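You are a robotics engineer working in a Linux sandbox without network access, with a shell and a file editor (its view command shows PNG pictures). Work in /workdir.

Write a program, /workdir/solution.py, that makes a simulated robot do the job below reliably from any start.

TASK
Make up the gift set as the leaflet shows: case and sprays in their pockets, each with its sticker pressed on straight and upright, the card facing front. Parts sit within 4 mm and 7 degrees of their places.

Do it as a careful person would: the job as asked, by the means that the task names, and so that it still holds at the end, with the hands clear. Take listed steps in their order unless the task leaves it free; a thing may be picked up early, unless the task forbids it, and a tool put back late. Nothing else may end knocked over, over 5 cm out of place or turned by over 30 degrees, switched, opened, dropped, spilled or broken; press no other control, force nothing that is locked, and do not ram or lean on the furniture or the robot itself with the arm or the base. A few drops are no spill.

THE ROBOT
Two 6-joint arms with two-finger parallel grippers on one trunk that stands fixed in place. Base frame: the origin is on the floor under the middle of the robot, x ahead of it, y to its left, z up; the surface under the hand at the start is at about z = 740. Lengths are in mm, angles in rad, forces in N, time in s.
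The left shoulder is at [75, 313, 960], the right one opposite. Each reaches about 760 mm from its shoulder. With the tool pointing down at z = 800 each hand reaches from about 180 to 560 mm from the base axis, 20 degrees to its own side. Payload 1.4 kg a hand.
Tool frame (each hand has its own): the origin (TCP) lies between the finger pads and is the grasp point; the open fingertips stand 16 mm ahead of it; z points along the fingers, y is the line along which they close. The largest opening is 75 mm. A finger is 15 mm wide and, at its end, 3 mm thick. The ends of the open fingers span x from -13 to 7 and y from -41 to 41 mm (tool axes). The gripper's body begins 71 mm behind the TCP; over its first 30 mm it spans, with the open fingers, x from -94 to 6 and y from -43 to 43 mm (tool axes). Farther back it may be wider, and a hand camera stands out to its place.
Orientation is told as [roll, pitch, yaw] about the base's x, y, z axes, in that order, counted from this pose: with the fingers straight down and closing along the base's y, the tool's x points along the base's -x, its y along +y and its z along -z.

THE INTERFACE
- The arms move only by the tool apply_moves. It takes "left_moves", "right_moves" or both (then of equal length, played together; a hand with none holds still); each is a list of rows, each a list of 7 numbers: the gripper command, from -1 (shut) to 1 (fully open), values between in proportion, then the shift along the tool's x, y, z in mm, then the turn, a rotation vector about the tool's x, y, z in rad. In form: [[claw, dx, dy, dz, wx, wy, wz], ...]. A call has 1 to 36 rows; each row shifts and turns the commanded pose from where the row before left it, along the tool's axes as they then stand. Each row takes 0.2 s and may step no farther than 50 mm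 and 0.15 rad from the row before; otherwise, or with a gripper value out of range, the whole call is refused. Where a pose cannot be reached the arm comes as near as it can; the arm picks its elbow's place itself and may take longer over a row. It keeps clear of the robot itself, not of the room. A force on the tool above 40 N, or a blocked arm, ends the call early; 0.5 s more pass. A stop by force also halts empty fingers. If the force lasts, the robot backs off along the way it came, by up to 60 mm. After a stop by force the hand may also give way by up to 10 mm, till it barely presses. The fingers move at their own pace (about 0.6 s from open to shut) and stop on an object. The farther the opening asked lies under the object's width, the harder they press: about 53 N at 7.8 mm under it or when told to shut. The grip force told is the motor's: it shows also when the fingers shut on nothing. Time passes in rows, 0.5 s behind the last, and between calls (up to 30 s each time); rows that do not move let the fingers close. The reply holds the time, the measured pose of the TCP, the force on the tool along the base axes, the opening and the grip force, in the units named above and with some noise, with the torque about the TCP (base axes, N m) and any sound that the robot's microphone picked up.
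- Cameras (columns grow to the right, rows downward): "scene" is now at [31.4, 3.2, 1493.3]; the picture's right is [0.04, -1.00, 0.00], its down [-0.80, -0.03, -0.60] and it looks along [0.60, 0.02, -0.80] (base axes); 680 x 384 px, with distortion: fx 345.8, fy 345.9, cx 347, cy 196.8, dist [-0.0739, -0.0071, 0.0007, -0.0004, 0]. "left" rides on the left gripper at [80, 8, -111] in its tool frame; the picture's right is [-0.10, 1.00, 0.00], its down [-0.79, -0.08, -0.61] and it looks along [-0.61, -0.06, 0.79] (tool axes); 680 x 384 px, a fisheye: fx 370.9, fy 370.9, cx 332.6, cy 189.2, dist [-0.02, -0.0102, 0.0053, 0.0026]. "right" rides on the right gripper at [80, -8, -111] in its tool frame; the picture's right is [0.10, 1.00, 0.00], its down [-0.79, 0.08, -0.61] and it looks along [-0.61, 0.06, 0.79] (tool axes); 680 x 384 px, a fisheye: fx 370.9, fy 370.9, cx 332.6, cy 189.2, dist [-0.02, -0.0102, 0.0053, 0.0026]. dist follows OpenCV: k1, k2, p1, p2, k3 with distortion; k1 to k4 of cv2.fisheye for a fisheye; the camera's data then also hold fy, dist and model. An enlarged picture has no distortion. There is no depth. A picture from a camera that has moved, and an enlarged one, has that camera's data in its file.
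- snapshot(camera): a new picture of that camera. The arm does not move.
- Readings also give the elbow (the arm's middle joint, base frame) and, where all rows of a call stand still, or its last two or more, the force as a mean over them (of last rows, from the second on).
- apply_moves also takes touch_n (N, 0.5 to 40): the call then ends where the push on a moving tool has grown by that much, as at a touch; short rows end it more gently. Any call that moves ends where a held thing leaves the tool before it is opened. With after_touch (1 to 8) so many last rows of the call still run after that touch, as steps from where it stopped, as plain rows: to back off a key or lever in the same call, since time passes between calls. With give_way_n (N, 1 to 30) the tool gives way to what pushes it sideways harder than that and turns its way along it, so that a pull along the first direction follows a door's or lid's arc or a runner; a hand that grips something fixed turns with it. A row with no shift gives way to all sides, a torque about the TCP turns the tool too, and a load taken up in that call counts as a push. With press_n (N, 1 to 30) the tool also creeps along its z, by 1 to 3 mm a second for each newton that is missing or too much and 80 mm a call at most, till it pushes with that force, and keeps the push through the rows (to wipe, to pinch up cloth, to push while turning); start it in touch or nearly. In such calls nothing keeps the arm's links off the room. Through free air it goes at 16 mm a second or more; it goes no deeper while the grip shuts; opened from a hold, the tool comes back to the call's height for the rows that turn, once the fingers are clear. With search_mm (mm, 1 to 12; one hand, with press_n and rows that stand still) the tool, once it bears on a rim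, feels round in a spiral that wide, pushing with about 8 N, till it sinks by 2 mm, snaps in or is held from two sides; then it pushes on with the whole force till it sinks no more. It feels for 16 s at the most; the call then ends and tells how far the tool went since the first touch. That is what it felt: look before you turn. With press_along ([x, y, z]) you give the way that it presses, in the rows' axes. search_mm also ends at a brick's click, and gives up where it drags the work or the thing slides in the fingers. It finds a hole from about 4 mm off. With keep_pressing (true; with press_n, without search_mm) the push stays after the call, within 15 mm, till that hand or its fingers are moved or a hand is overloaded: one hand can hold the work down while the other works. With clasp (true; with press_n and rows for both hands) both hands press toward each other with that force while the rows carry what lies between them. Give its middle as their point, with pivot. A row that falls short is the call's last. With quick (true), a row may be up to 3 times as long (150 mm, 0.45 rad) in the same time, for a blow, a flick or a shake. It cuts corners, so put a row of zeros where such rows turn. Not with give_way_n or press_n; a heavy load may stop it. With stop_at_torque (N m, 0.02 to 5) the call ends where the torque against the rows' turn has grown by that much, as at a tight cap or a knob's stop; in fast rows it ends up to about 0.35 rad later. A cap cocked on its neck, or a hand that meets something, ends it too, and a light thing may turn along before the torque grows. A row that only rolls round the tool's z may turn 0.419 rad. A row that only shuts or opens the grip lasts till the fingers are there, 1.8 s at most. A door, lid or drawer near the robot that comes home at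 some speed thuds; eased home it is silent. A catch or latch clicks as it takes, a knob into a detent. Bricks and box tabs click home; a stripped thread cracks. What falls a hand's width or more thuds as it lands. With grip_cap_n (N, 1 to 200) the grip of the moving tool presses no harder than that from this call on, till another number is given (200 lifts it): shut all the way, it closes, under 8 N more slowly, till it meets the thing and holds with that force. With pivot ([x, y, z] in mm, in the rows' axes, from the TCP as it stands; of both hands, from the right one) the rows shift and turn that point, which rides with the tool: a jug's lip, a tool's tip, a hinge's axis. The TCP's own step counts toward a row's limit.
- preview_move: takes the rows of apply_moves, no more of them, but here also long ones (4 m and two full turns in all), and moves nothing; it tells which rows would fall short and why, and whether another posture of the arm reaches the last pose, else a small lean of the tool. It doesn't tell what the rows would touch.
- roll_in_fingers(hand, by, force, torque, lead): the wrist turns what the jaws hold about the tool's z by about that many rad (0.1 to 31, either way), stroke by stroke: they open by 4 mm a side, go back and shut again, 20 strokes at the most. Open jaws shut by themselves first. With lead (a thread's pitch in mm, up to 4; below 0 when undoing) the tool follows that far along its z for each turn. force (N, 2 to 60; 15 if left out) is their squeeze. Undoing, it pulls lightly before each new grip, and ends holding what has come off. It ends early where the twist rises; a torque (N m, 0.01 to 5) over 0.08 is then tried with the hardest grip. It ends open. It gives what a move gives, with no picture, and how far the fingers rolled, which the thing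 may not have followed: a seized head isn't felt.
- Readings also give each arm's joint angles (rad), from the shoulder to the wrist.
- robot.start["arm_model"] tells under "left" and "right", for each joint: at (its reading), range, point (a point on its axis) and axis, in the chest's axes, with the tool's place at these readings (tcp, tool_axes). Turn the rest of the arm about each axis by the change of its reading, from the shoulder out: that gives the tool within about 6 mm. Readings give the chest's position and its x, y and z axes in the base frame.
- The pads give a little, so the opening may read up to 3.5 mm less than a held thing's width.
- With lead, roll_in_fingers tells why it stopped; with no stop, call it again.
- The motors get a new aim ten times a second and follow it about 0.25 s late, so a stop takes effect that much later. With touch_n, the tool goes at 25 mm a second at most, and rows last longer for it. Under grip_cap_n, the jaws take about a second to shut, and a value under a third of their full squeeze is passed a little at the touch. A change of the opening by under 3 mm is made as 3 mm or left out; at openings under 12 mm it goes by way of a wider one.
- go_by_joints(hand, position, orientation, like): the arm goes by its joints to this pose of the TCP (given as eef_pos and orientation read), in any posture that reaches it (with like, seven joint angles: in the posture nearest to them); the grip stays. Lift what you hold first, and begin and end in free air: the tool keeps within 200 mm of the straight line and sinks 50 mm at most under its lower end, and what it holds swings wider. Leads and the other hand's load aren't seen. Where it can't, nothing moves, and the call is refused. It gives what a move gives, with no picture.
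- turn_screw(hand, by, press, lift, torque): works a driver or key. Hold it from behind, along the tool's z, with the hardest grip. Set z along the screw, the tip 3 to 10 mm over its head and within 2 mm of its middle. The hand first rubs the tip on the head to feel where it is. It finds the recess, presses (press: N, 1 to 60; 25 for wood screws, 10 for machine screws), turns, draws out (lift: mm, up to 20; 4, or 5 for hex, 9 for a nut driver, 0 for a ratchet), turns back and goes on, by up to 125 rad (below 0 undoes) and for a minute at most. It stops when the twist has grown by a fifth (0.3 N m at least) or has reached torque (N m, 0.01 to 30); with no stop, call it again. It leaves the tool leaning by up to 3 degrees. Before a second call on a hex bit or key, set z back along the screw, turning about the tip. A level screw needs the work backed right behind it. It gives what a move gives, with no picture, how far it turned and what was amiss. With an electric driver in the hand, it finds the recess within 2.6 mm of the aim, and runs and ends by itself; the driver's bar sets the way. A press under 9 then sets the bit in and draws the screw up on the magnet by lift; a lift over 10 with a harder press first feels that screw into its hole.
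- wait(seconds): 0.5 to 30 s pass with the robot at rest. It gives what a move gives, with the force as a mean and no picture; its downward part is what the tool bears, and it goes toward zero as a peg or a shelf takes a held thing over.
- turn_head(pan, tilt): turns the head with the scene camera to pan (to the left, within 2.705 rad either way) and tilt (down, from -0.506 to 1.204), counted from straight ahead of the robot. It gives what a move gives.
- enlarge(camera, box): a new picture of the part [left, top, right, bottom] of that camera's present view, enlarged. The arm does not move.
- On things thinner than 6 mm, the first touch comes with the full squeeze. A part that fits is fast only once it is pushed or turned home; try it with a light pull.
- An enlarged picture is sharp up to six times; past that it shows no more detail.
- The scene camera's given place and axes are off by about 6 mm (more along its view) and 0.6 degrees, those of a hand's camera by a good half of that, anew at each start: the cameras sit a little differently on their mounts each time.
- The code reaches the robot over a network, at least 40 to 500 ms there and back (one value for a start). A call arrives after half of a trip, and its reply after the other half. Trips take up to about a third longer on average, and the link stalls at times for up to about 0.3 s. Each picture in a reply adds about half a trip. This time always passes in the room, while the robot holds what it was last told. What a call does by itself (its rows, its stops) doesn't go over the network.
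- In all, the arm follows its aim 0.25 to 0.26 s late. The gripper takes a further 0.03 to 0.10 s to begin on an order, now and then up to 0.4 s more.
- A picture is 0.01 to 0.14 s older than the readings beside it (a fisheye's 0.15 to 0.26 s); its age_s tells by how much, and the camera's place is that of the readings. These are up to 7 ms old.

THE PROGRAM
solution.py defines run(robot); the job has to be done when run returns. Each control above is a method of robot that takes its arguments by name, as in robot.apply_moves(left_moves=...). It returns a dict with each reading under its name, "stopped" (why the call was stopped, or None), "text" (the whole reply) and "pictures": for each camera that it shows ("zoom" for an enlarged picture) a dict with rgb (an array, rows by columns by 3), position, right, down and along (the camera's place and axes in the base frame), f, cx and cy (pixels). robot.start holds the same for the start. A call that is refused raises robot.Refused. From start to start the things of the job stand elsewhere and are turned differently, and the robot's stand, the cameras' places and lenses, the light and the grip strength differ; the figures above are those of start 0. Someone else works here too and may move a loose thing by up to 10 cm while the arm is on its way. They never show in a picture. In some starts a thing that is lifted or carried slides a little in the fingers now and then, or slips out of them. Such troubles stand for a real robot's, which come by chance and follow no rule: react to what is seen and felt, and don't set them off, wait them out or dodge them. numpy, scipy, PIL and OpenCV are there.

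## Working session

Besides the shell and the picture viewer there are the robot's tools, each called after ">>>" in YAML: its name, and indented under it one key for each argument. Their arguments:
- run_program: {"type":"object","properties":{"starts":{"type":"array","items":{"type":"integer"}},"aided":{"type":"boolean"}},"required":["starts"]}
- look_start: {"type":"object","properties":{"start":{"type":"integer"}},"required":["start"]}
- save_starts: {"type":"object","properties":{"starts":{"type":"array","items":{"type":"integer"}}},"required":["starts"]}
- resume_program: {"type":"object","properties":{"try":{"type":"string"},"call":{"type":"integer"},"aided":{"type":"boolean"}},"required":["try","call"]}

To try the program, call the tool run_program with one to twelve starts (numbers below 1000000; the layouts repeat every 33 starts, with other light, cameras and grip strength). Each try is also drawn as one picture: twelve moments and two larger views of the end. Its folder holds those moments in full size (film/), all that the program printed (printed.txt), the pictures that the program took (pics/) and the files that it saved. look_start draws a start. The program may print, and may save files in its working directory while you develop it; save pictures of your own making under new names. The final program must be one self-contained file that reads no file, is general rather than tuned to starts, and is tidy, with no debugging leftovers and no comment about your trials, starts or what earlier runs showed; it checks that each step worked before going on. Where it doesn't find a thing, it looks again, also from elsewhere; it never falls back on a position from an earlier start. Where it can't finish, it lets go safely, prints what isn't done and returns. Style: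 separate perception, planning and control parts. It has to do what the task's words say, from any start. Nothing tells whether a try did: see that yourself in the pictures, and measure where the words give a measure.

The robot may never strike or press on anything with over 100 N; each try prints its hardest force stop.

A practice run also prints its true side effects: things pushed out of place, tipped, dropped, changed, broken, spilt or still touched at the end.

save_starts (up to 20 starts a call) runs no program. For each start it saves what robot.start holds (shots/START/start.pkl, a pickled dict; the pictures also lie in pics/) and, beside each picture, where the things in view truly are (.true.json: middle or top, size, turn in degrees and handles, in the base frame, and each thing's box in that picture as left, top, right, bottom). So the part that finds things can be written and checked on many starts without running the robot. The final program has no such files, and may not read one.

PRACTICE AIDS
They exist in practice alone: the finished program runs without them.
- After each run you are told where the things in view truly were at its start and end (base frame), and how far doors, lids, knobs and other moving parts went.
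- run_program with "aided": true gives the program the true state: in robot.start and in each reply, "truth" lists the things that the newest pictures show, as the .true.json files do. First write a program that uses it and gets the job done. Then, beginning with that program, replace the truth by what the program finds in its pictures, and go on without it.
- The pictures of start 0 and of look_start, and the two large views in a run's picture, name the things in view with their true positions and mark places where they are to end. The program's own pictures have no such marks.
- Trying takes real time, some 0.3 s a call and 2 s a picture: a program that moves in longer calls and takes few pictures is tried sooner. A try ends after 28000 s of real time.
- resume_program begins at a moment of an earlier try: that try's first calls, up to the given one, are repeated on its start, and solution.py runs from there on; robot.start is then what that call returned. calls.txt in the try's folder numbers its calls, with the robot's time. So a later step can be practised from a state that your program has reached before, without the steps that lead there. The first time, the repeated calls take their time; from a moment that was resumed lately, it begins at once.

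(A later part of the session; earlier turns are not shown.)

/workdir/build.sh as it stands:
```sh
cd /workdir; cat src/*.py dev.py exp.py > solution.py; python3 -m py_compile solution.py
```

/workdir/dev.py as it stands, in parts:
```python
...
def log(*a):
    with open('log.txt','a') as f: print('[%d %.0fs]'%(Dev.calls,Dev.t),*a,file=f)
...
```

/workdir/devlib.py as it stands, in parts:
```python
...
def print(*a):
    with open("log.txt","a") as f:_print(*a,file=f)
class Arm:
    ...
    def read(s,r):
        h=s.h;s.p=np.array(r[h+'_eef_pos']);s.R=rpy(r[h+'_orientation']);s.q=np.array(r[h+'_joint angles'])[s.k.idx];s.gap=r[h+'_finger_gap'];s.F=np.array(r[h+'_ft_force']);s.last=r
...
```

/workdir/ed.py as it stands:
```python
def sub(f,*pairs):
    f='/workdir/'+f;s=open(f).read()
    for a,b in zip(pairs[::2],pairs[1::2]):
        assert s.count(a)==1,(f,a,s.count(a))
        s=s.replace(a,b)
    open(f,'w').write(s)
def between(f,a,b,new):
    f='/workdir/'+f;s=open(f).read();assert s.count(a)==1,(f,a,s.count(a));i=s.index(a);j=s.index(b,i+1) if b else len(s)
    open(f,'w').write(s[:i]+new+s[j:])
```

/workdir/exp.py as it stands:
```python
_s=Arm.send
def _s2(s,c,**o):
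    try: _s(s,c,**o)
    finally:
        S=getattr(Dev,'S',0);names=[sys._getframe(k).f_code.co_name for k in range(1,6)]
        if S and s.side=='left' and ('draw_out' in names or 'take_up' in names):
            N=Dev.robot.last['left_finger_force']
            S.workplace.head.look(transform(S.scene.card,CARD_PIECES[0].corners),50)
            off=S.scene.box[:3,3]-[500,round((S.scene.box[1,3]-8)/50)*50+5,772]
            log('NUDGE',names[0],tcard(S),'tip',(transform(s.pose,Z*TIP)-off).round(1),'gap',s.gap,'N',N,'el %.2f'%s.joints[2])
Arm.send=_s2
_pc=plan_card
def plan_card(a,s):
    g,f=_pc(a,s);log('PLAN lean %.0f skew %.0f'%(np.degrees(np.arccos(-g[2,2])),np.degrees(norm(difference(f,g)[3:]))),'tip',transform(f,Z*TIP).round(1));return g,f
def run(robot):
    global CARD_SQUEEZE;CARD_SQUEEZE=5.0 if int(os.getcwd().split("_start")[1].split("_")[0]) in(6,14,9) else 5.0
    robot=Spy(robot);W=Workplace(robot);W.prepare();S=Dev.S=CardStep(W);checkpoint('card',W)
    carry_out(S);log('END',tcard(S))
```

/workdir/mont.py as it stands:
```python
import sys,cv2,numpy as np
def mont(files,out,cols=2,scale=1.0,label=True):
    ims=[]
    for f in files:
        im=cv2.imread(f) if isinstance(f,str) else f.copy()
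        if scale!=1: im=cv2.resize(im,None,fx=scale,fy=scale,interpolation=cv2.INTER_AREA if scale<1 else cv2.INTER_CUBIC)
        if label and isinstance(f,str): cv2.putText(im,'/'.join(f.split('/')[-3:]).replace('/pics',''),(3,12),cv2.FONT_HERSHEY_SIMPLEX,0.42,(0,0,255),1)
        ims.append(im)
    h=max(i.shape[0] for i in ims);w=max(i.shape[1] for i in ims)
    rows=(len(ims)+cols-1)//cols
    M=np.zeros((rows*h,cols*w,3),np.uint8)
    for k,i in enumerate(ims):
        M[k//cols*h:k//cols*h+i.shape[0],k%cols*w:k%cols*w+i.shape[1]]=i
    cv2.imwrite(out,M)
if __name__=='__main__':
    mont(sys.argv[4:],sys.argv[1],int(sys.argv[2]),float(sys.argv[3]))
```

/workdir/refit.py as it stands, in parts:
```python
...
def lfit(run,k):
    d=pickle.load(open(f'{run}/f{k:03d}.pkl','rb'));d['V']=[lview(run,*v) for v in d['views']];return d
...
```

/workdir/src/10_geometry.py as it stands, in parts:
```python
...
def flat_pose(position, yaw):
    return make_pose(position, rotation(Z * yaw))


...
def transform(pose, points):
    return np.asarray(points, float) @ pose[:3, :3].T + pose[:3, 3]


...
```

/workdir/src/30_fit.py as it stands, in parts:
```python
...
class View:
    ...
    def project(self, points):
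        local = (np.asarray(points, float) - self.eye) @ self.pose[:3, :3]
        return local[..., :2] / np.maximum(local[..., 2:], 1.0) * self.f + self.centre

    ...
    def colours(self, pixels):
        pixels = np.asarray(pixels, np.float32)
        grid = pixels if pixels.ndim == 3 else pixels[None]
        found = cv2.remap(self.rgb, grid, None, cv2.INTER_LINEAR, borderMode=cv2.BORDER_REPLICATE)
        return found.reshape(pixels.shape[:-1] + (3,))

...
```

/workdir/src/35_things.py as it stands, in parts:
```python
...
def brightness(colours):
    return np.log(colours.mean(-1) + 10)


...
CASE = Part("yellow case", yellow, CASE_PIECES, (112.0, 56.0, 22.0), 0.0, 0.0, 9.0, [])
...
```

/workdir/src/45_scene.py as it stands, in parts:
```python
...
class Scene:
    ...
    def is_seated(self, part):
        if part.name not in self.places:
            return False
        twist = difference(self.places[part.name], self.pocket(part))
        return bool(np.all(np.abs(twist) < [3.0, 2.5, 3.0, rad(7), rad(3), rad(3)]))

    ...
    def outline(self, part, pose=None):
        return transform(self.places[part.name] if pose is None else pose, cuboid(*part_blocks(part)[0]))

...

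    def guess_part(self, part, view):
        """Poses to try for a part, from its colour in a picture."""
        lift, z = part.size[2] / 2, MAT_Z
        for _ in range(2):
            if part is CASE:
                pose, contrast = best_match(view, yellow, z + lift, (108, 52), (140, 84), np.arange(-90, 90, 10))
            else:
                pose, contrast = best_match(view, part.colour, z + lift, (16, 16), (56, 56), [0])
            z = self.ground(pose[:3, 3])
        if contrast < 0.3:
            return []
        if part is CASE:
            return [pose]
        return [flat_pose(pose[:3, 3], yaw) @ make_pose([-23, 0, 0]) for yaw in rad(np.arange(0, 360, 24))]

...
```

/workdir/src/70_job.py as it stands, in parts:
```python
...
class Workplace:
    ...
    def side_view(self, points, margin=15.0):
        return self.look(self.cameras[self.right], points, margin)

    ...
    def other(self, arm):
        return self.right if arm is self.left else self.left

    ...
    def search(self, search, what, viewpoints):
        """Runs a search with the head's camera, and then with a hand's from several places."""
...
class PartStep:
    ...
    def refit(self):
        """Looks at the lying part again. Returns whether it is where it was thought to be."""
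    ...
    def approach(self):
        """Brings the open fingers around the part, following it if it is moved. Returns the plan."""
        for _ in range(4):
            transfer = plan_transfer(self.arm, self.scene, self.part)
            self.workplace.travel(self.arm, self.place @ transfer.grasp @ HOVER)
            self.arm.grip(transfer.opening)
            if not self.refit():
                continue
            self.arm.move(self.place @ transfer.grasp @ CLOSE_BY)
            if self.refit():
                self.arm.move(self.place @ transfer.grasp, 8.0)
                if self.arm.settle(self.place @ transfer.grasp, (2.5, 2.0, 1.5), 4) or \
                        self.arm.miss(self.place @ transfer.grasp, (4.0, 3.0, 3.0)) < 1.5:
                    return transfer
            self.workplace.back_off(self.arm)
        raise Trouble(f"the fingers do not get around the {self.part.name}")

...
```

View /workdir/pics/a.png

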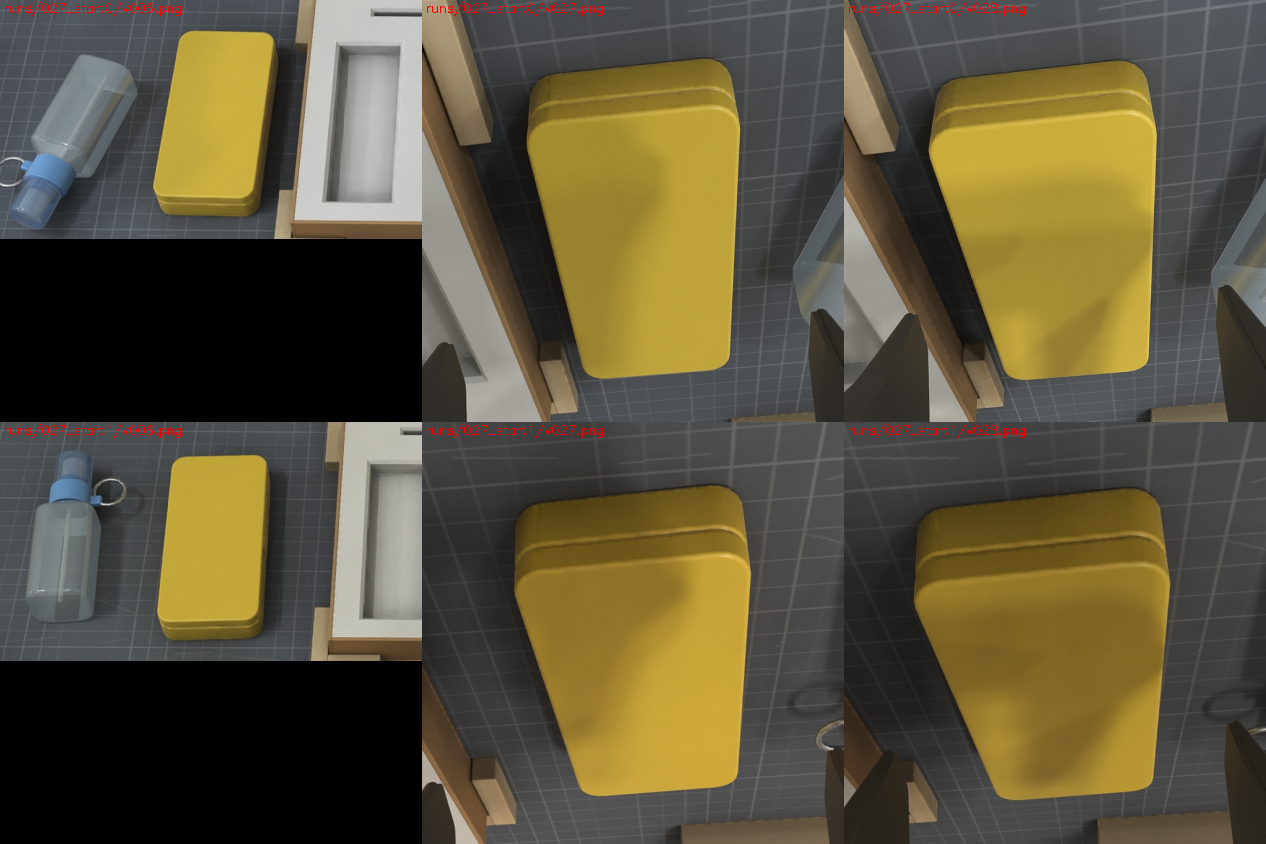

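```bash
cd /workdir && grep -E " fit .*(look_at_load)" runs/027_start0/log.txt | head -4 | cut -c1-80;  grep -E " fit .*(look_at_load)" runs/027_start1/log.txt | head -4 | cut -c1-80; python3 mont.py pics/a.png 3 0.62 runs/027_start0/v031.png runs/027_start0/v034.png runs/027_start0/v036.png runs/027_start1/v031.png runs/027_start1/v034.png runs/027_start1/v036.png
```

```text
[52 70s]  fit 21 look_at_load v [29] sup 1.00 seen 0.83 d [ 0.2 -0.1  0. ] [0.4 
[56 73s]  fit 23 look_at_load v [30, 31] sup 0.68 seen 0.86 d [ 0.2 -0.   0.1] [
[59 75s]  fit 25 look_at_load v [32, 33] sup 0.65 seen 0.86 d [ 0.5 -0.1 -0.9] [
[79 112s]  fit 30 look_at_load v [39] sup 0.92 seen 0.78 d [-0.5  0.1  0.3] [ 0.
[54 74s]  fit 21 look_at_load v [29] sup 0.96 seen 0.82 d [ 1.1 -0.1  0.3] [ 0.3
[58 78s]  fit 23 look_at_load v [30, 31] sup 0.73 seen 0.85 d [ 0.8 -0.1 -0.5] [
[61 80s]  fit 25 look_at_load v [32, 33] sup 0.73 seen 0.85 d [ 0.2 -0.1 -0.3] [
[82 112s]  fit 30 look_at_load v [39] sup 0.86 seen 0.65 d [-0.7  0.2  0.5] [-0.
```

View /workdir/pics/a.png

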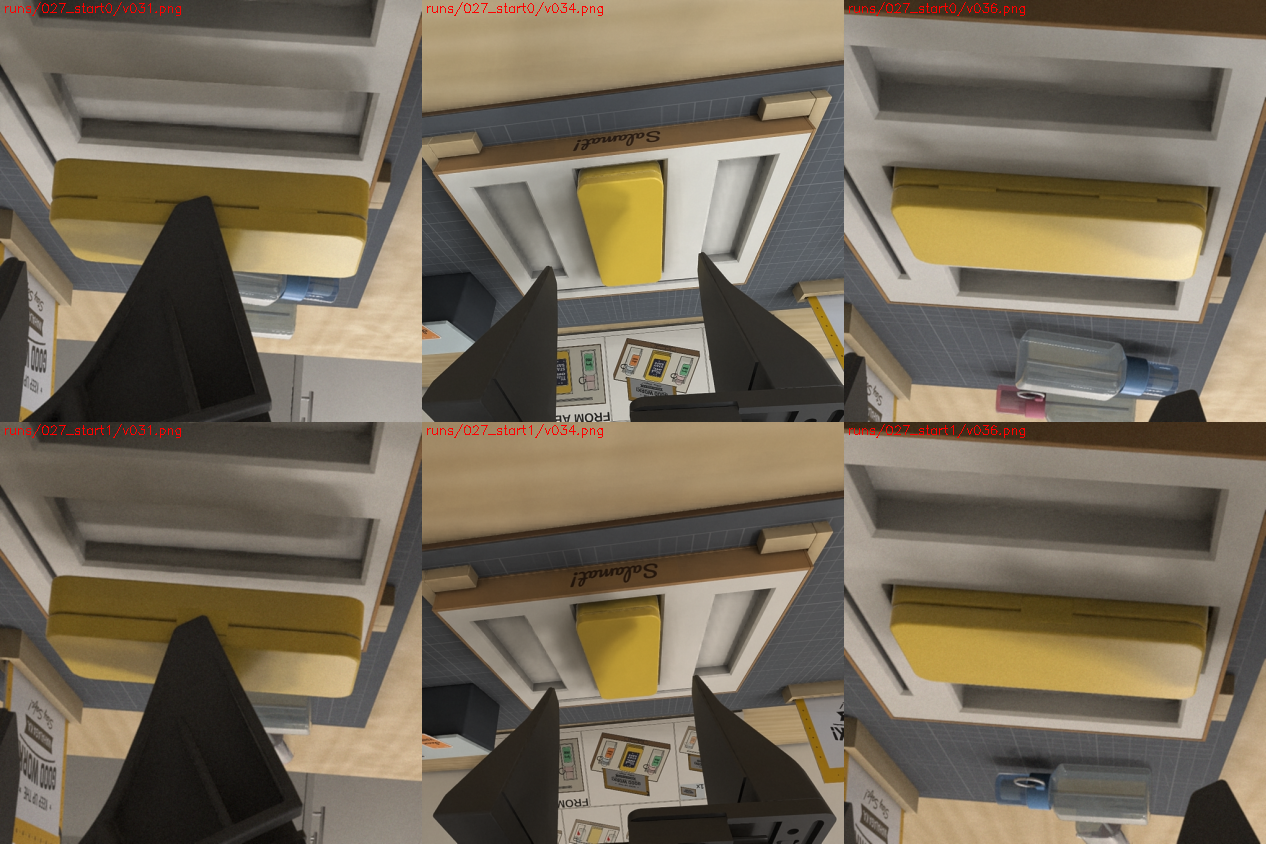

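```bash
cd /workdir && sed -n 1,62p src/75_sticker.py; cat > t31.py <<'E'
exec(open('/workdir/refit.py').read())
for r in sorted(glob.glob('runs/027_start*')+glob.glob('runs/053_start*')):
    for l in open(r+'/log.txt'):
        m=re.search(r' fit (\d+) fit_part v \[(\d+), (\d+)\]',l)
        if m:
            d=lfit(r,int(m.group(1)));P=d['fit'][0];v=d['V'][1]
            xs=np.arange(-48,49,4.);zs=np.arange(-1,9,.25)
            G=np.stack(np.meshgrid(xs,[-28.],zs,indexing='ij'),-1)[:,0]
            B=brightness(v.colours(v.project(transform(P,G))))
            D=np.minimum(B[:,:-12],B[:,12:])-B[:,6:-6]
            print(r[5:],'z %.1f'%zs[6:-6][D.mean(0).argmax()],(D.max(1)*100).round().astype(int));break
E
python3 t31.py
```

```text
class StickerStep:
    """Peels a sticker and lays it on its part with the right hand, pins it with the left, and presses it on."""

    def __init__(self, workplace, sticker):
        self.workplace, self.sticker, self.scene = workplace, sticker, workplace.scene
        self.arm, self.helper = workplace.right, workplace.left
        self.aim = f"the {sticker.name} on the {sticker.part.name}"
        self.length = sticker.size[0]
        self.held = self.goal = self.pin = None

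    def do(self):
        attempt(self.fetch, self.recover, 3)
        attempt(self.line_up, self.lift, 3)
        self.release()
        attempt(self.press, self.workplace.draw_back, 2)
        self.workplace.survey()
        if not self.is_done():
            raise Trouble(f"the {self.sticker.name} is not straight on the {self.sticker.part.name}")

    def is_done(self):
        if not self.scene.confirm_seated(self.sticker.part):
            return False
        corners = transform(self.scene.sticker_place(self.sticker), self.sticker.pieces[0].corners)
        off = self.scene.fit_laid_sticker(self.sticker, [self.workplace.head.look(corners, 20)])
        return off is not None and norm(off[:2]) < 4 and abs(off[5]) < rad(7)

    def give_up(self):
        self.workplace.draw_back()

    def fetch(self):
        self.workplace.survey()
        self.workplace.search(partial(self.scene.search_sticker, self.sticker), self.sticker.name, [(30, -260), (30, -360)])
        self.plan()
        self.peel()
        self.bring()

    def plan(self):
        part = self.sticker.part
        if not self.scene.confirm_seated(part):
            raise Trouble(f"the {part.name} is not in its pocket")
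        self.goal = self.scene.sticker_place(self.sticker)
        self.held = inverse(pinch_pose(X * (BITE - self.length / 2), 0.0))
        obstacles = Obstacles(self.scene, part).with_hand(self.goal @ laying_pose(self.sticker, self.held), 10)
        self.pin = plan_press(self.helper, [self.pinning_spot()], obstacles)[1]
        if self.pin is None:
            raise Trouble(f"the left hand does not reach the {part.name}")

    def hovering(self, height):
        return self.goal @ offered_pose(self.sticker, height) @ inverse(self.held)

    def pinning_spot(self):
        return transform(self.goal, pinning_spot(self.sticker))

    def peel(self):
        """Pinches the end that stands out over the peel block, and lifts the sticker off."""
        place, camera = self.scene.places[self.sticker.name], self.workplace.cameras[self.arm]
        path = [place @ pose for pose in peeling_path(self.sticker)]
        self.workplace.travel(self.arm, shifted(path[0], [-45, 0, 25]))
        self.arm.grip(20)
        for pose in (shifted(path[0], [-22, 0, 2]), shifted(path[0], [-8, 0, 0]), path[0]):
027_start0 z 3.2 [33 36 34  3  6  7  7  3 26 30 26 28 46 31 29 32 28  6  3  3  4  9 50 39 34]
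027_start1 z 3.2 [35 22 29 22 40 26 27 25 31 29  4  2  4  3  0 29 38 51 46 44 39 52 45 44 33]
027_start10 z 2.0 [33 43 36 44 37 38 34 42 36 27  0  2  1  1  0 36 38 29 30 29 43 36 29 29 27]
027_start14 z 2.0 [45 38 36 41 46 40 29 34 33 39  1  1  3  3  2 33 32 36 30 26 26 31 38 26 21]
027_start2 z 2.0 [44 38 40 37 43 37 36 34 33 39  3  2  4  2  1 35 35 34 40 30 32 30 32 38 30]
027_start5 z 4.2 [29 29 30 31 38 27 27 21 30 39  1  1  3  2  0 32 34 35 47 38 37 33 37 43 40]
053_start14 z 2.8 [41 52 34 38 35 43 38 34 37 35  0 -1  2  1  1 30 30 28 38 31 26 28 27 36 23]
053_start3 z 2.5 [32 37 29 37 31 29 27 35 26 29 -1  1  1  1  0 36 34 29 34 34 46 33 28 30 36]
053_start6 z 3.2 [20 29 30 42 30 24 28 28 31 23  2  3  2  4 -1 38 46 42 37 37 37 43 45 41 37]
053_start9 z 3.2 [40 34 46 31 36 32 43 37 25 23  4  4  3  3  3 46 24 32 32 47 35 34 30 51 36]
```

```bash
cd /workdir && python3 - <<'E'
from ed import *
sub('src/45_scene.py','    def guess_part(self, part, view):','''    def orient_case(self, view):
        """Tells the case's ends apart in a view of its right side. The dark seam under its lid is
        broken by the latch in the middle of that side, and by two hinges on the other."""
        def seam(places):
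            wall = np.stack(np.meshgrid(places, [-CASE.size[1] / 2], np.arange(-1, 9, 0.25), indexing="ij"), -1)[:, 0]
            shades = brightness(view.colours(view.project(transform(self.places[CASE.name], wall))))
            return np.median((np.minimum(shades[:, :-12], shades[:, 12:]) - shades[:, 6:-6]).max(1))

        if seam([-4, -2, 0, 2, 4]) > 0.12 + 1.5 * seam([-32, -28, -24, 24, 28, 32]):
            self.places[CASE.name] = self.places[CASE.name] @ flat_pose([0, 0, 0], np.pi)

    def guess_part(self, part, view):''')
sub('src/70_job.py','''        self.refit()

    def recover(self):''','''        self.refit()
        if self.part is CASE and self.scene.is_seated(CASE):
            self.scene.orient_case(self.workplace.side_view(self.scene.outline(CASE)))

    def recover(self):''')
E
sed -n 62,160p src/75_sticker.py; cat src/62_plan_sticker.py; cat exp_full.py
```

```text
        for pose in (shifted(path[0], [-22, 0, 2]), shifted(path[0], [-8, 0, 0]), path[0]):
            view = camera.look(transform(place, self.sticker.pieces[0].corners), 15)
            if not camera.fit_landmark(view, self.sticker.pieces, place):
                raise Trouble(f"the {self.sticker.name} is no longer where it was")
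            self.arm.move(pose, 7.0)
        self.arm.settle(path[0], (1.5, 1.5, 1.5), 4)
        self.arm.grip(0)
        tip = transform(inverse(place) @ self.arm.pose, Z * TIP)
        self.held = inverse(pinch_pose([*tip[:2], 0], 0.0))
        self.arm.move(path[-1], 4.0, by_way_of=path[1:-1])

    def bring(self):
        """Holds the sticker above its place, with the left hand's camera on it."""
        self.workplace.travel(self.arm, self.hovering(30), load=transform(self.held, self.sticker.pieces[0].corners), speed=20.0)
        self.workplace.sight_box(self.arm)
        self.workplace.travel(self.helper, shifted(self.pin, self.pinning_spot() - X * 12) @ make_pose([-8, 0, -80]))
        self.helper.grip(0)
        self.workplace.sight_box(self.helper)
        self.look_at_load()

    def recover(self):
        self.workplace.draw_back()

    def fit(self, pose, hinge):
        """The sticker's pose as the head and the left hand see it. It may slope otherwise about a hinge."""
        corners = transform(pose, self.sticker.pieces[0].corners)
        views = [self.workplace.look(camera, corners) for camera in (self.workplace.head, self.workplace.cameras[self.helper])]
        for spread in (1.0, 3.0):
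            freedom = [*freedom_of((2 * spread, 2 * spread, 1), (1, 0, 3 * spread), pose[:3, :3]),
                       turn_about(pose[:3, 1] * rad(3 * spread), hinge, pose[:3, 3])]
            fit = fit_outline(views, self.sticker.pieces, pose, freedom, 1.0)
            if trusted(fit, 0.5):
                return fit.pose
        raise Trouble(f"the {self.sticker.name} is not seen in the fingers")

    def look_at_load(self):
        """Finds how the sticker stands in the fingers."""
        found = self.fit(self.arm.pose @ self.held, transform(self.arm.pose, Z * TIP))
        self.held = inverse(self.arm.pose) @ found

    def line_up(self):
        """Rests the sticker's far end on its part, and slides it right there."""
        for height in (12, 4):
            self.arm.move(self.hovering(height), 6.0)
            self.look_at_load()
        aim = self.goal @ laying_pose(self.sticker, self.held)
        laid = self.goal @ offered_pose(self.sticker, 0, LAID_SLOPE)
        self.arm.move(aim, 3.0)
        for tolerance in (1.0, 1.2, 1.4, 1.7, 2.0, 2.5):
            self.arm.settle(aim, (0.7, 0.7, 1.5), 4)
            off = difference(self.fit(laid, transform(self.goal, X * self.length / 2)), laid) * [1, 1, 0, 0, 0, 1]
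            if norm(off[:2]) < tolerance and abs(off[5]) < rad(2 * tolerance):
                return
            here = make_pose([*self.arm.pose[:2, 3], aim[2, 3]], self.arm.pose[:3, :3])
            aim = displaced(shifted(here, -off[:3]), -turn_about(off[3:], laid[:3, 3], here[:3, 3]))
        raise Trouble(f"the {self.sticker.name} does not come to its place")

    def lift(self):
        self.arm.move(shifted(self.arm.pose, Z * 15), 3.0)

    def dab(self, arm, tool, point):
        """Presses on a point, and stays there. Returns whether the fingers met it."""
        height = max(arm.pose[2, 3], tool[2, 3] + point[2] + 7)
        way = [make_pose([*pose[:2, 3], height], tool[:3, :3]) for pose in (arm.pose, shifted(tool, point))]
        arm.push(shifted(tool, point - Z), -Z * PRESSING_FORCE, way)
        return arm.miss(shifted(tool, point), (7.0, 7.0, 5.0), 4.0) < 1

    def release(self):
        """Pins the sticker's far end down and draws the right fingers off it."""
        spot = self.pinning_spot()
        self.helper.move(shifted(self.pin, spot + Z * 12), 10.0)
        self.helper.settle(shifted(self.pin, spot + Z * 12), (2.0, 2.0, 4.0), 3)
        self.dab(self.helper, self.pin, spot)
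        self.arm.grip(6)
        tip = transform(inverse(self.goal) @ self.arm.pose, Z * TIP)
        self.arm.move(self.goal @ pinch_pose(tip + [-30, 0, 2]), 3.0)
        clear = self.goal @ pinch_pose(tip + [-42, -45, 12])
        self.arm.move(self.scene.box @ pinch_pose([-80, -230, 100], rad(45)), 20.0, by_way_of=[clear])
        self.helper.move(shifted(self.helper.pose, Z * 25), 7.0)

    def press(self):
        """Presses the sticker on all over, with the hand that can do it more upright."""
        spots = transform(self.goal, pressing_spots(self.sticker))
        plans = {arm: plan_press(arm, spots[[0, 1, -2, -1]], Obstacles(self.scene, self.sticker.part))
                 for arm in (self.helper, self.arm)}
        arm = min(plans, key=lambda arm: plans[arm][0])
        tool = plans[arm][1]
        self.workplace.rest(self.workplace.other(arm))
        self.workplace.travel(arm, shifted(tool, spots[0] + Z * 45))
        self.workplace.sight_box(arm)
        arm.grip(0)
        arm.move(shifted(tool, spots[0] + Z * 8))
        missed = sum(not (self.dab(arm, tool, spot) or self.dab(arm, tool, spot)) for spot in spots)
        arm.move(shifted(arm.pose, Z * 30), 8.0)
        if missed > 1:
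            raise Trouble(f"the {self.sticker.name} is not pressed on all over")


# ---------------------------------------------------------------------------
# Planning: how to peel a sticker, lay it and press it on
# ---------------------------------------------------------------------------

PINCH_PITCH, LAYING_PITCH, LAID_SLOPE = rad(25), rad(20), rad(11)
BITE = 11.0
PRESSING_FORCE = 9.0


def tip_pose(position, axes):
    """The tool's pose with its fingertips at a position."""
    return make_pose(position, axes) @ make_pose([0, 0, -TIP])


def pinch_pose(position, pitch=PINCH_PITCH):
    """The tool reaching forward and a little down, with one finger above the other."""
    return tip_pose(position, axes_from(rotation(Y * pitch) @ X, -Z))


def peeling_path(sticker):
    """Tool poses in the sticker's frame that lift it off its liner, from the pinch on."""
    start, free = X * (BITE - sticker.size[0] / 2), sticker.size[0] - BITE
    return [pinch_pose(start + free * np.array([ahead, 0, up]))
            for ahead, up in [(0, 0), (0.03, 0.12), (0.09, 0.3), (0.2, 0.52), (0.37, 0.8), (0.54, 1.15), (0.54, 1.6)]]


def offered_pose(sticker, height, slope=LAYING_PITCH):
    """A sticker's pose in the frame of its place when it slopes down to its far end, which is at a height."""
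    end = X * sticker.size[0] / 2
    return make_pose(end + Z * height, rotation(Y * slope)) @ make_pose(-end)


def laying_pose(sticker, held):
    """The tool's pose in the frame of a sticker's place when the far end rests there and the sticker sags."""
    tool = offered_pose(sticker, 0) @ inverse(held)
    tip = transform(inverse(held), Z * TIP)
    return shifted(tool, transform(offered_pose(sticker, 0, LAID_SLOPE), tip) - transform(tool, Z * TIP))


def pinning_spot(sticker):
    """Where to pin a sticker down while its near end is still held."""
    return X * (sticker.size[0] / 2 - 6)


def pressing_spots(sticker):
    """Points all over a sticker, from its far end to its near end."""
    length, width = sticker.size
    lanes = [-3.5, 3.5] if width < 30 else [-14, 0, 14]
    places = np.linspace(length / 2 - 3, 3 - length / 2, int(length * len(lanes) / 7))
    return np.array([[x, lanes[i % len(lanes)], 0] for i, x in enumerate(places)])


def plan_press(arm, points, obstacles):
    """The most upright way for the shut fingers to press on some points.
    Returns its lean and the tool's pose when they touch the origin."""
    tips = np.vstack([finger_sections(0, side)[0] for side in (-1, 1)])
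    body = hand_points(0)[hand_points(0)[:, 2] < -10]
    for lean in (0, 10, 20, 27, 34, 41):
        for yaw, roll in [(90, 0), (75, 0), (75, 20), (90, 25), (50, 20), (25, 0)]:
            axes = hand_pose(np.zeros(3), -yaw * arm.sign, lean)[:3, :3] @ rotation(Z * rad(roll) * arm.sign)
            corners = tips @ axes.T
            tool = make_pose(-corners[corners[:, 2] < corners[:, 2].min() + 0.5].mean(0), axes)
            poses = [shifted(tool, point) for point in points]
            if strain(arm, poses + [shifted(poses[0], Z * 25)]) < 0.8 and obstacles.clearance(body, poses) > 8:
                return lean, tool
    return np.inf, None
def final_truth():
    T=Dev.robot.truth
    if not T: return
    B=shifted(tpose('gift box')[0],[0,0,12]);out=[]
    for p,k in zip(PARTS,('mask case','blue pocket','pink pocket')):
        P,tilt=tpose(k);P=inverse(B)@P;out.append('%s %s y%.0f t%s'%(k[:4],(P[:3,3]-[POCKET_X,p.pocket,p.size[2]/2-p.depth]).round(0),np.degrees(yaw_of(P)),tilt))
        s=[s for s in STICKERS if s.part is p][0];S,tilt=tpose(s.name);S=inverse(B)@S
        out.append('%s %s y%.0f t%s'%(s.name[:3],(S[:3,3]-[POCKET_X+s.middle,p.pocket,p.size[2]-p.depth]).round(0),np.degrees(yaw_of(S)),tilt))
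    C,tilt=tpose('card');C=inverse(B)@C;out.append('card %s y%.0f t%s'%((C[:3,3]-[SLOT_X,0,42]).round(0),np.degrees(yaw_of(C)),tilt))
    log('FINAL',' | '.join(out).replace('.',''))
_co=carry_out
def carry_out(step):
    checkpoint(step.aim.split()[1]+('_st' if 'sticker' in step.aim else ''),step.workplace);_co(step)
_run=run
def run(robot):
    _run(Spy(robot));final_truth()
```

```bash
cd /workdir && cp exp_full.py exp.py && sh build.sh
```

```text
(no output)
```

>>> run_program:
  starts: [0,1,2,4,5,7,8,10,11,12,15,16]
  aided: true

```text
start 0: the program ran to its end; ended at 823 s after 508 calls; force stops 0; side effects: none; picture: runs/061_start0/film.png
truly, at the start (base frame, mm): yellow mask case middle [494.0, 172.0, 759.0], turned 89.0 degrees; pink pocket spray middle [499.0, 347.0, 765.0], turned -95.0 degrees; blue pocket spray middle [476.0, 260.0, 765.0], turned 73.0 degrees; navy sticker middle [556.0, -260.0, 814.0], turned -90.0 degrees; green sticker middle [543.0, -320.0, 814.0], turned -90.0 degrees; orange sticker middle [543.0, -200.0, 814.0], turned -90.0 degrees; yellow greeting card middle [627.0, 290.0, 811.0], turned -90.0 degrees; pen pot middle [-15.0, 630.0, 799.0], turned 180.0 degrees; sticker peel block middle [572.0, -260.0, 781.0], turned -90.0 degrees
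truly, at the end (base frame, mm): yellow mask case middle [489.0, 5.0, 774.0], turned -90.0 degrees; pink pocket spray middle [488.0, 81.0, 777.0], turned -90.0 degrees; blue pocket spray middle [490.0, -85.0, 777.0], turned -90.0 degrees; navy sticker middle [488.0, 6.0, 785.0], turned -89.0 degrees; green sticker middle [465.0, 88.0, 794.0], turned -89.0 degrees; orange sticker middle [466.0, -76.0, 794.0], turned -91.0 degrees; yellow greeting card middle [657.0, 307.0, 761.0], turned -89.0 degrees; pen pot middle [-15.0, 630.0, 799.0], turned 180.0 degrees; sticker peel block middle [570.0, -259.0, 781.0], turned -90.0 degrees
Gave up on 'the card in its slot': the card was not found.
Not done: the card in its slot.

start 1: the program ran to its end; ended at 614 s after 376 calls; force stops 0; side effects: none; picture: runs/061_start1/film.png
truly, at the start (base frame, mm): yellow mask case middle [490.0, 142.0, 759.0], turned -88.0 degrees; pink pocket spray middle [480.0, 334.0, 765.0], turned 9.0 degrees; blue pocket spray middle [496.0, 219.0, 765.0], turned -86.0 degrees; navy sticker middle [556.0, -310.0, 814.0], turned -90.0 degrees; green sticker middle [543.0, -370.0, 814.0], turned -90.0 degrees; orange sticker middle [543.0, -250.0, 814.0], turned -90.0 degrees; yellow greeting card middle [628.0, 240.0, 811.0], turned -90.0 degrees; gift box middle [500.0, -45.0, 760.0], turned -90.0 degrees; sticker peel block middle [572.0, -310.0, 781.0], turned -90.0 degrees; gift set board middle [545.0, -45.0, 753.0], turned -90.0 degrees
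truly, at the end (base frame, mm): yellow mask case middle [487.0, -47.0, 774.0], turned -90.0 degrees; pink pocket spray middle [480.0, 334.0, 765.0], turned 9.0 degrees; blue pocket spray middle [487.0, -136.0, 777.0], turned -90.0 degrees; navy sticker middle [487.0, -47.0, 785.0], turned -91.0 degrees; green sticker middle [542.0, -370.0, 814.0], turned -90.0 degrees; orange sticker middle [467.0, -128.0, 794.0], turned -91.0 degrees; yellow greeting card middle [628.0, -50.0, 762.0], turned -89.0 degrees; sticker peel block middle [571.0, -310.0, 781.0], turned -90.0 degrees
Gave up on 'the blue spray in its pocket': the left arm was stopped: it cannot go there.
Gave up on 'the pink spray in its pocket': the left arm was stopped: it cannot go there.
Gave up on 'the green sticker on the pink spray': the pink spray is not in its pocket.
Gave up on 'the card in its slot': the card does not go into its slot.
Not done: the pink spray in its pocket.
Not done: the green sticker on the pink spray.

start 2: the program ran to its end; ended at 667 s after 398 calls; force stops 0; side effects: none; picture: runs/061_start2/film.png
truly, at the start (base frame, mm): yellow mask case middle [490.0, 242.0, 759.0], turned -88.0 degrees; pink pocket spray middle [517.0, 426.0, 765.0], turned -17.0 degrees; blue pocket spray middle [496.0, 319.0, 765.0], turned -86.0 degrees; navy sticker middle [556.0, -210.0, 814.0], turned -90.0 degrees; green sticker middle [543.0, -270.0, 814.0], turned -90.0 degrees; orange sticker middle [543.0, -150.0, 814.0], turned -90.0 degrees; yellow greeting card middle [628.0, 340.0, 811.0], turned -90.0 degrees; pen pot middle [-15.0, 680.0, 799.0], turned 180.0 degrees; sticker peel block middle [572.0, -210.0, 781.0], turned -90.0 degrees
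truly, at the end (base frame, mm): yellow mask case middle [489.0, 55.0, 774.0], turned -90.0 degrees; pink pocket spray middle [489.0, 130.0, 777.0], turned -90.0 degrees; blue pocket spray middle [488.0, -35.0, 777.0], turned -90.0 degrees; navy sticker middle [489.0, 55.0, 785.0], turned -90.0 degrees; green sticker middle [468.0, 137.0, 794.0], turned -90.0 degrees; orange sticker middle [467.0, -27.0, 794.0], turned -90.0 degrees; yellow greeting card middle [628.0, 360.0, 767.0], turned -69.0 degrees; pen pot middle [-15.0, 680.0, 799.0], turned 180.0 degrees; sticker peel block middle [571.0, -210.0, 781.0], turned -90.0 degrees
Gave up on 'the card in its slot': a pose is out of reach.
Not done: the card in its slot.

start 4: the program ran to its end; ended at 681 s after 414 calls; force stops 0; side effects: none; picture: runs/061_start4/film.png
truly, at the start (base frame, mm): yellow mask case middle [490.0, 192.0, 759.0], turned -88.0 degrees; pink pocket spray middle [499.0, 347.0, 765.0], turned -95.0 degrees; blue pocket spray middle [496.0, 269.0, 765.0], turned -86.0 degrees; navy sticker middle [556.0, -260.0, 814.0], turned -90.0 degrees; green sticker middle [543.0, -320.0, 814.0], turned -90.0 degrees; orange sticker middle [543.0, -200.0, 814.0], turned -90.0 degrees; yellow greeting card middle [628.0, 290.0, 811.0], turned -90.0 degrees; pen pot middle [-15.0, 630.0, 799.0], turned 180.0 degrees; sticker peel block middle [572.0, -260.0, 781.0], turned -90.0 degrees
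truly, at the end (base frame, mm): yellow mask case middle [490.0, 4.0, 774.0], turned -90.0 degrees; pink pocket spray middle [488.0, 79.0, 777.0], turned -90.0 degrees; blue pocket spray middle [489.0, -85.0, 777.0], turned -90.0 degrees; navy sticker middle [490.0, 5.0, 785.0], turned -89.0 degrees; green sticker middle [467.0, 88.0, 794.0], turned -90.0 degrees; orange sticker middle [467.0, -79.0, 794.0], turned -91.0 degrees; yellow greeting card middle [564.0, 4.0, 814.0], turned -90.0 degrees; pen pot middle [-15.0, 630.0, 799.0], turned 180.0 degrees; sticker peel block middle [572.0, -260.0, 781.0], turned -90.0 degrees
The gift set is made up.

start 5: the program ran to its end; ended at 839 s after 390 calls; force stops 0; side effects: none; picture: runs/061_start5/film.png
truly, at the start (base frame, mm): yellow mask case middle [490.0, 142.0, 759.0], turned -88.0 degrees; pink pocket spray middle [503.0, 337.0, 765.0], turned 28.0 degrees; blue pocket spray middle [496.0, 219.0, 765.0], turned -86.0 degrees; navy sticker middle [556.0, -310.0, 814.0], turned -90.0 degrees; green sticker middle [543.0, -370.0, 814.0], turned -90.0 degrees; orange sticker middle [543.0, -250.0, 814.0], turned -90.0 degrees; yellow greeting card middle [628.0, 240.0, 811.0], turned -90.0 degrees; pen pot middle [-15.0, 580.0, 799.0], turned 180.0 degrees; sticker peel block middle [572.0, -310.0, 781.0], turned -90.0 degrees
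truly, at the end (base frame, mm): yellow mask case middle [487.0, -47.0, 774.0], turned -90.0 degrees; pink pocket spray middle [503.0, 337.0, 765.0], turned 28.0 degrees; blue pocket spray middle [486.0, -136.0, 777.0], turned -90.0 degrees; navy sticker middle [487.0, -46.0, 785.0], turned -90.0 degrees; green sticker middle [542.0, -370.0, 814.0], turned -90.0 degrees; orange sticker middle [464.0, -129.0, 794.0], turned -91.0 degrees; yellow greeting card middle [563.0, -47.0, 814.0], turned -90.0 degrees; pen pot middle [-15.0, 580.0, 799.0], turned 180.0 degrees; sticker peel block middle [571.0, -310.0, 781.0], turned -90.0 degrees; marker pen middle [-70.0, 710.0, 759.0], turned -172.0 degrees
Gave up on 'the blue spray in its pocket': the left arm was stopped: it cannot go there.
Gave up on 'the pink spray in its pocket': the left arm was stopped: it cannot go there.
Gave up on 'the green sticker on the pink spray': the pink spray is not in its pocket.
Gave up on 'the navy sticker on the yellow case': the navy sticker is not pressed on all over.
Not done: the pink spray in its pocket.
Not done: the green sticker on the pink spray.

start 7: the program ran to its end; ended at 727 s after 414 calls; force stops 0; side effects: none; picture: runs/061_start7/film.png
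truly, at the start (base frame, mm): yellow mask case middle [490.0, 192.0, 759.0], turned -88.0 degrees; pink pocket spray middle [499.0, 347.0, 765.0], turned -95.0 degrees; blue pocket spray middle [496.0, 269.0, 765.0], turned -86.0 degrees; navy sticker middle [556.0, -260.0, 814.0], turned -90.0 degrees; green sticker middle [543.0, -320.0, 814.0], turned -90.0 degrees; orange sticker middle [543.0, -200.0, 814.0], turned -90.0 degrees; yellow greeting card middle [628.0, 290.0, 811.0], turned -90.0 degrees; pen pot middle [-15.0, 630.0, 799.0], turned 180.0 degrees; sticker peel block middle [572.0, -260.0, 781.0], turned -90.0 degrees
truly, at the end (base frame, mm): yellow mask case middle [489.0, 5.0, 774.0], turned -90.0 degrees; pink pocket spray middle [489.0, 79.0, 777.0], turned -90.0 degrees; blue pocket spray middle [489.0, -86.0, 777.0], turned -90.0 degrees; navy sticker middle [489.0, 4.0, 785.0], turned -90.0 degrees; green sticker middle [468.0, 86.0, 794.0], turned -89.0 degrees; orange sticker middle [468.0, -79.0, 794.0], turned -90.0 degrees; yellow greeting card middle [564.0, 5.0, 814.0], turned -90.0 degrees; pen pot middle [-15.0, 630.0, 799.0], turned 180.0 degrees; sticker peel block middle [571.0, -260.0, 781.0], turned -90.0 degrees
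The gift set is made up.

start 8: the program ran to its end; ended at 824 s after 430 calls; force stops 0; side effects: none; picture: runs/061_start8/film.png
truly, at the start (base frame, mm): yellow mask case middle [490.0, 192.0, 759.0], turned -88.0 degrees; pink pocket spray middle [499.0, 347.0, 765.0], turned -95.0 degrees; blue pocket spray middle [496.0, 269.0, 765.0], turned -86.0 degrees; navy sticker middle [556.0, -260.0, 814.0], turned -90.0 degrees; green sticker middle [543.0, -320.0, 814.0], turned -90.0 degrees; orange sticker middle [543.0, -200.0, 814.0], turned -90.0 degrees; yellow greeting card middle [627.0, 290.0, 811.0], turned -90.0 degrees; gift box middle [500.0, 5.0, 760.0], turned -90.0 degrees; sticker peel block middle [572.0, -260.0, 781.0], turned -90.0 degrees; gift set board middle [545.0, 5.0, 753.0], turned -90.0 degrees
truly, at the end (base frame, mm): yellow mask case middle [489.0, 6.0, 774.0], turned -90.0 degrees; pink pocket spray middle [489.0, 81.0, 777.0], turned -90.0 degrees; blue pocket spray middle [488.0, -84.0, 777.0], turned -90.0 degrees; navy sticker middle [488.0, 5.0, 785.0], turned -90.0 degrees; green sticker middle [468.0, 88.0, 794.0], turned -90.0 degrees; orange sticker middle [466.0, -78.0, 794.0], turned -91.0 degrees; yellow greeting card middle [564.0, 7.0, 814.0], turned -90.0 degrees; sticker peel block middle [572.0, -260.0, 781.0], turned -90.0 degrees
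The gift set is made up.

start 10: the program ran to its end; ended at 724 s after 422 calls; force stops 0; side effects: none; picture: runs/061_start10/film.png
truly, at the start (base frame, mm): yellow mask case middle [490.0, 242.0, 759.0], turned -88.0 degrees; pink pocket spray middle [470.0, 401.0, 765.0], turned 97.0 degrees; blue pocket spray middle [496.0, 319.0, 765.0], turned -86.0 degrees; navy sticker middle [556.0, -210.0, 814.0], turned -90.0 degrees; green sticker middle [543.0, -270.0, 814.0], turned -90.0 degrees; orange sticker middle [543.0, -150.0, 814.0], turned -90.0 degrees; yellow greeting card middle [628.0, 340.0, 811.0], turned -90.0 degrees; pen pot middle [-15.0, 680.0, 799.0], turned 180.0 degrees; sticker peel block middle [572.0, -210.0, 781.0], turned -90.0 degrees
truly, at the end (base frame, mm): yellow mask case middle [489.0, 56.0, 774.0], turned -90.0 degrees; pink pocket spray middle [487.0, 130.0, 777.0], turned -90.0 degrees; blue pocket spray middle [487.0, -35.0, 777.0], turned -90.0 degrees; navy sticker middle [489.0, 56.0, 785.0], turned -90.0 degrees; green sticker middle [467.0, 139.0, 794.0], turned -90.0 degrees; orange sticker middle [467.0, -26.0, 794.0], turned -90.0 degrees; yellow greeting card middle [563.0, 55.0, 814.0], turned -90.0 degrees; pen pot middle [-15.0, 680.0, 799.0], turned 180.0 degrees; sticker peel block middle [571.0, -210.0, 781.0], turned -90.0 degrees
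The gift set is made up.

start 11: the program ran to its end; ended at 726 s after 421 calls; force stops 0; side effects: none; picture: runs/061_start11/film.png
truly, at the start (base frame, mm): yellow mask case middle [490.0, 192.0, 759.0], turned -88.0 degrees; pink pocket spray middle [499.0, 347.0, 765.0], turned -95.0 degrees; blue pocket spray middle [496.0, 269.0, 765.0], turned -86.0 degrees; navy sticker middle [556.0, -260.0, 814.0], turned -90.0 degrees; green sticker middle [543.0, -320.0, 814.0], turned -90.0 degrees; orange sticker middle [543.0, -200.0, 814.0], turned -90.0 degrees; yellow greeting card middle [628.0, 290.0, 811.0], turned -90.0 degrees; pen pot middle [-15.0, 630.0, 799.0], turned 180.0 degrees; sticker peel block middle [572.0, -260.0, 781.0], turned -90.0 degrees
truly, at the end (base frame, mm): yellow mask case middle [489.0, 6.0, 774.0], turned -90.0 degrees; pink pocket spray middle [488.0, 81.0, 777.0], turned -90.0 degrees; blue pocket spray middle [488.0, -84.0, 777.0], turned -90.0 degrees; navy sticker middle [487.0, 6.0, 785.0], turned -91.0 degrees; green sticker middle [468.0, 87.0, 794.0], turned -89.0 degrees; orange sticker middle [466.0, -77.0, 794.0], turned -90.0 degrees; yellow greeting card middle [562.0, 5.0, 814.0], turned -90.0 degrees; pen pot middle [-15.0, 630.0, 799.0], turned 180.0 degrees; sticker peel block middle [571.0, -260.0, 781.0], turned -90.0 degrees
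Stopped: the gift box was not found.
Not done: the yellow case in its pocket.
Not done: the blue spray in its pocket.
Not done: the pink spray in its pocket.
Not done: the green sticker on the pink spray.
Not done: the navy sticker on the yellow case.
Not done: the orange sticker on the blue spray.
Not done: the card in its slot.

start 12: the program ran to its end; ended at 670 s after 401 calls; force stops 0; side effects: none; picture: runs/061_start12/film.png
truly, at the start (base frame, mm): yellow mask case middle [490.0, 192.0, 759.0], turned -88.0 degrees; pink pocket spray middle [499.0, 347.0, 765.0], turned -95.0 degrees; blue pocket spray middle [496.0, 269.0, 765.0], turned -86.0 degrees; navy sticker middle [556.0, -260.0, 814.0], turned -90.0 degrees; green sticker middle [543.0, -320.0, 814.0], turned -90.0 degrees; orange sticker middle [543.0, -200.0, 814.0], turned -90.0 degrees; yellow greeting card middle [627.0, 290.0, 811.0], turned -90.0 degrees; pen pot middle [-15.0, 630.0, 799.0], turned 180.0 degrees; sticker peel block middle [572.0, -260.0, 781.0], turned -90.0 degrees
truly, at the end (base frame, mm): yellow mask case middle [490.0, 5.0, 774.0], turned -90.0 degrees; pink pocket spray middle [488.0, 79.0, 777.0], turned -90.0 degrees; blue pocket spray middle [489.0, -86.0, 777.0], turned -90.0 degrees; navy sticker middle [490.0, 4.0, 785.0], turned -90.0 degrees; green sticker middle [468.0, 88.0, 794.0], turned -90.0 degrees; orange sticker middle [469.0, -77.0, 794.0], turned -89.0 degrees; yellow greeting card middle [564.0, 4.0, 814.0], turned -90.0 degrees; pen pot middle [-15.0, 630.0, 799.0], turned 180.0 degrees; sticker peel block middle [571.0, -260.0, 781.0], turned -90.0 degrees
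The gift set is made up.

start 15: the program ran to its end; ended at 807 s after 467 calls; force stops 0; side effects: none; picture: runs/061_start15/film.png
truly, at the start (base frame, mm): yellow mask case middle [490.0, 192.0, 759.0], turned -88.0 degrees; pink pocket spray middle [499.0, 347.0, 765.0], turned -95.0 degrees; blue pocket spray middle [496.0, 269.0, 765.0], turned -86.0 degrees; navy sticker middle [556.0, -260.0, 814.0], turned -90.0 degrees; green sticker middle [543.0, -320.0, 814.0], turned -90.0 degrees; orange sticker middle [543.0, -200.0, 814.0], turned -90.0 degrees; yellow greeting card middle [628.0, 290.0, 811.0], turned -90.0 degrees; pen pot middle [-15.0, 630.0, 799.0], turned 180.0 degrees; sticker peel block middle [572.0, -260.0, 781.0], turned -90.0 degrees; marker pen middle [-70.0, 760.0, 759.0], turned -172.0 degrees
truly, at the end (base frame, mm): yellow mask case middle [446.0, 8.0, 774.0], turned -84.0 degrees; pink pocket spray middle [439.0, 83.0, 777.0], turned -84.0 degrees; blue pocket spray middle [456.0, -81.0, 777.0], turned -84.0 degrees; navy sticker middle [446.0, 9.0, 785.0], turned -83.0 degrees; green sticker middle [417.0, 88.0, 794.0], turned -83.0 degrees; orange sticker middle [434.0, -77.0, 794.0], turned -84.0 degrees; yellow greeting card middle [522.0, 17.0, 814.0], turned -83.0 degrees; pen pot middle [-15.0, 630.0, 799.0], turned 180.0 degrees; sticker peel block middle [556.0, -245.0, 781.0], turned -84.0 degrees
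The gift set is made up.

start 16: the program ran to its end; ended at 1510 s after 891 calls; force stops 0; side effects: none; picture: runs/061_start16/film.png
truly, at the start (base frame, mm): yellow mask case middle [490.0, 142.0, 759.0], turned -88.0 degrees; pink pocket spray middle [499.0, 297.0, 765.0], turned -95.0 degrees; blue pocket spray middle [496.0, 219.0, 765.0], turned -86.0 degrees; navy sticker middle [556.0, -310.0, 814.0], turned -90.0 degrees; green sticker middle [543.0, -370.0, 814.0], turned -90.0 degrees; orange sticker middle [543.0, -250.0, 814.0], turned -90.0 degrees; yellow greeting card middle [628.0, 240.0, 811.0], turned -90.0 degrees; pen pot middle [-15.0, 580.0, 799.0], turned 180.0 degrees; sticker peel block middle [572.0, -310.0, 781.0], turned -90.0 degrees
truly, at the end (base frame, mm): yellow mask case middle [519.0, -26.0, 783.0], turned 80.0 degrees; pink pocket spray middle [501.0, 274.0, 765.0], turned -96.0 degrees; blue pocket spray middle [334.0, 361.0, 765.0], turned 171.0 degrees; navy sticker middle [557.0, -311.0, 814.0], turned -90.0 degrees; green sticker middle [544.0, -371.0, 814.0], turned -90.0 degrees; orange sticker middle [544.0, -251.0, 814.0], turned -90.0 degrees; yellow greeting card middle [601.0, -59.0, 778.0], turned -101.0 degrees; pen pot middle [-15.0, 580.0, 799.0], turned 180.0 degrees; sticker peel block middle [573.0, -311.0, 781.0], turned -90.0 degrees; marker pen middle [-70.0, 710.0, 759.0], turned -172.0 degrees
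Gave up on 'the blue spray in its pocket': the left arm was stopped: it cannot go there.
Gave up on 'the pink spray in its pocket': the pink spray does not go down.
Gave up on 'the green sticker on the pink spray': the pink spray is not in its pocket.
Gave up on 'the navy sticker on the yellow case': the yellow case is not in its pocket.
Gave up on 'the orange sticker on the blue spray': the blue spray is not in its pocket.
Gave up on 'the card in its slot': the card does not go into its slot.
Stopped: the gift box was not found.
Not done: the yellow case in its pocket.
Not done: the blue spray in its pocket.
Not done: the pink spray in its pocket.
Not done: the green sticker on the pink spray.
Not done: the navy sticker on the yellow case.
Not done: the orange sticker on the blue spray.
Not done: the card in its slot.
```

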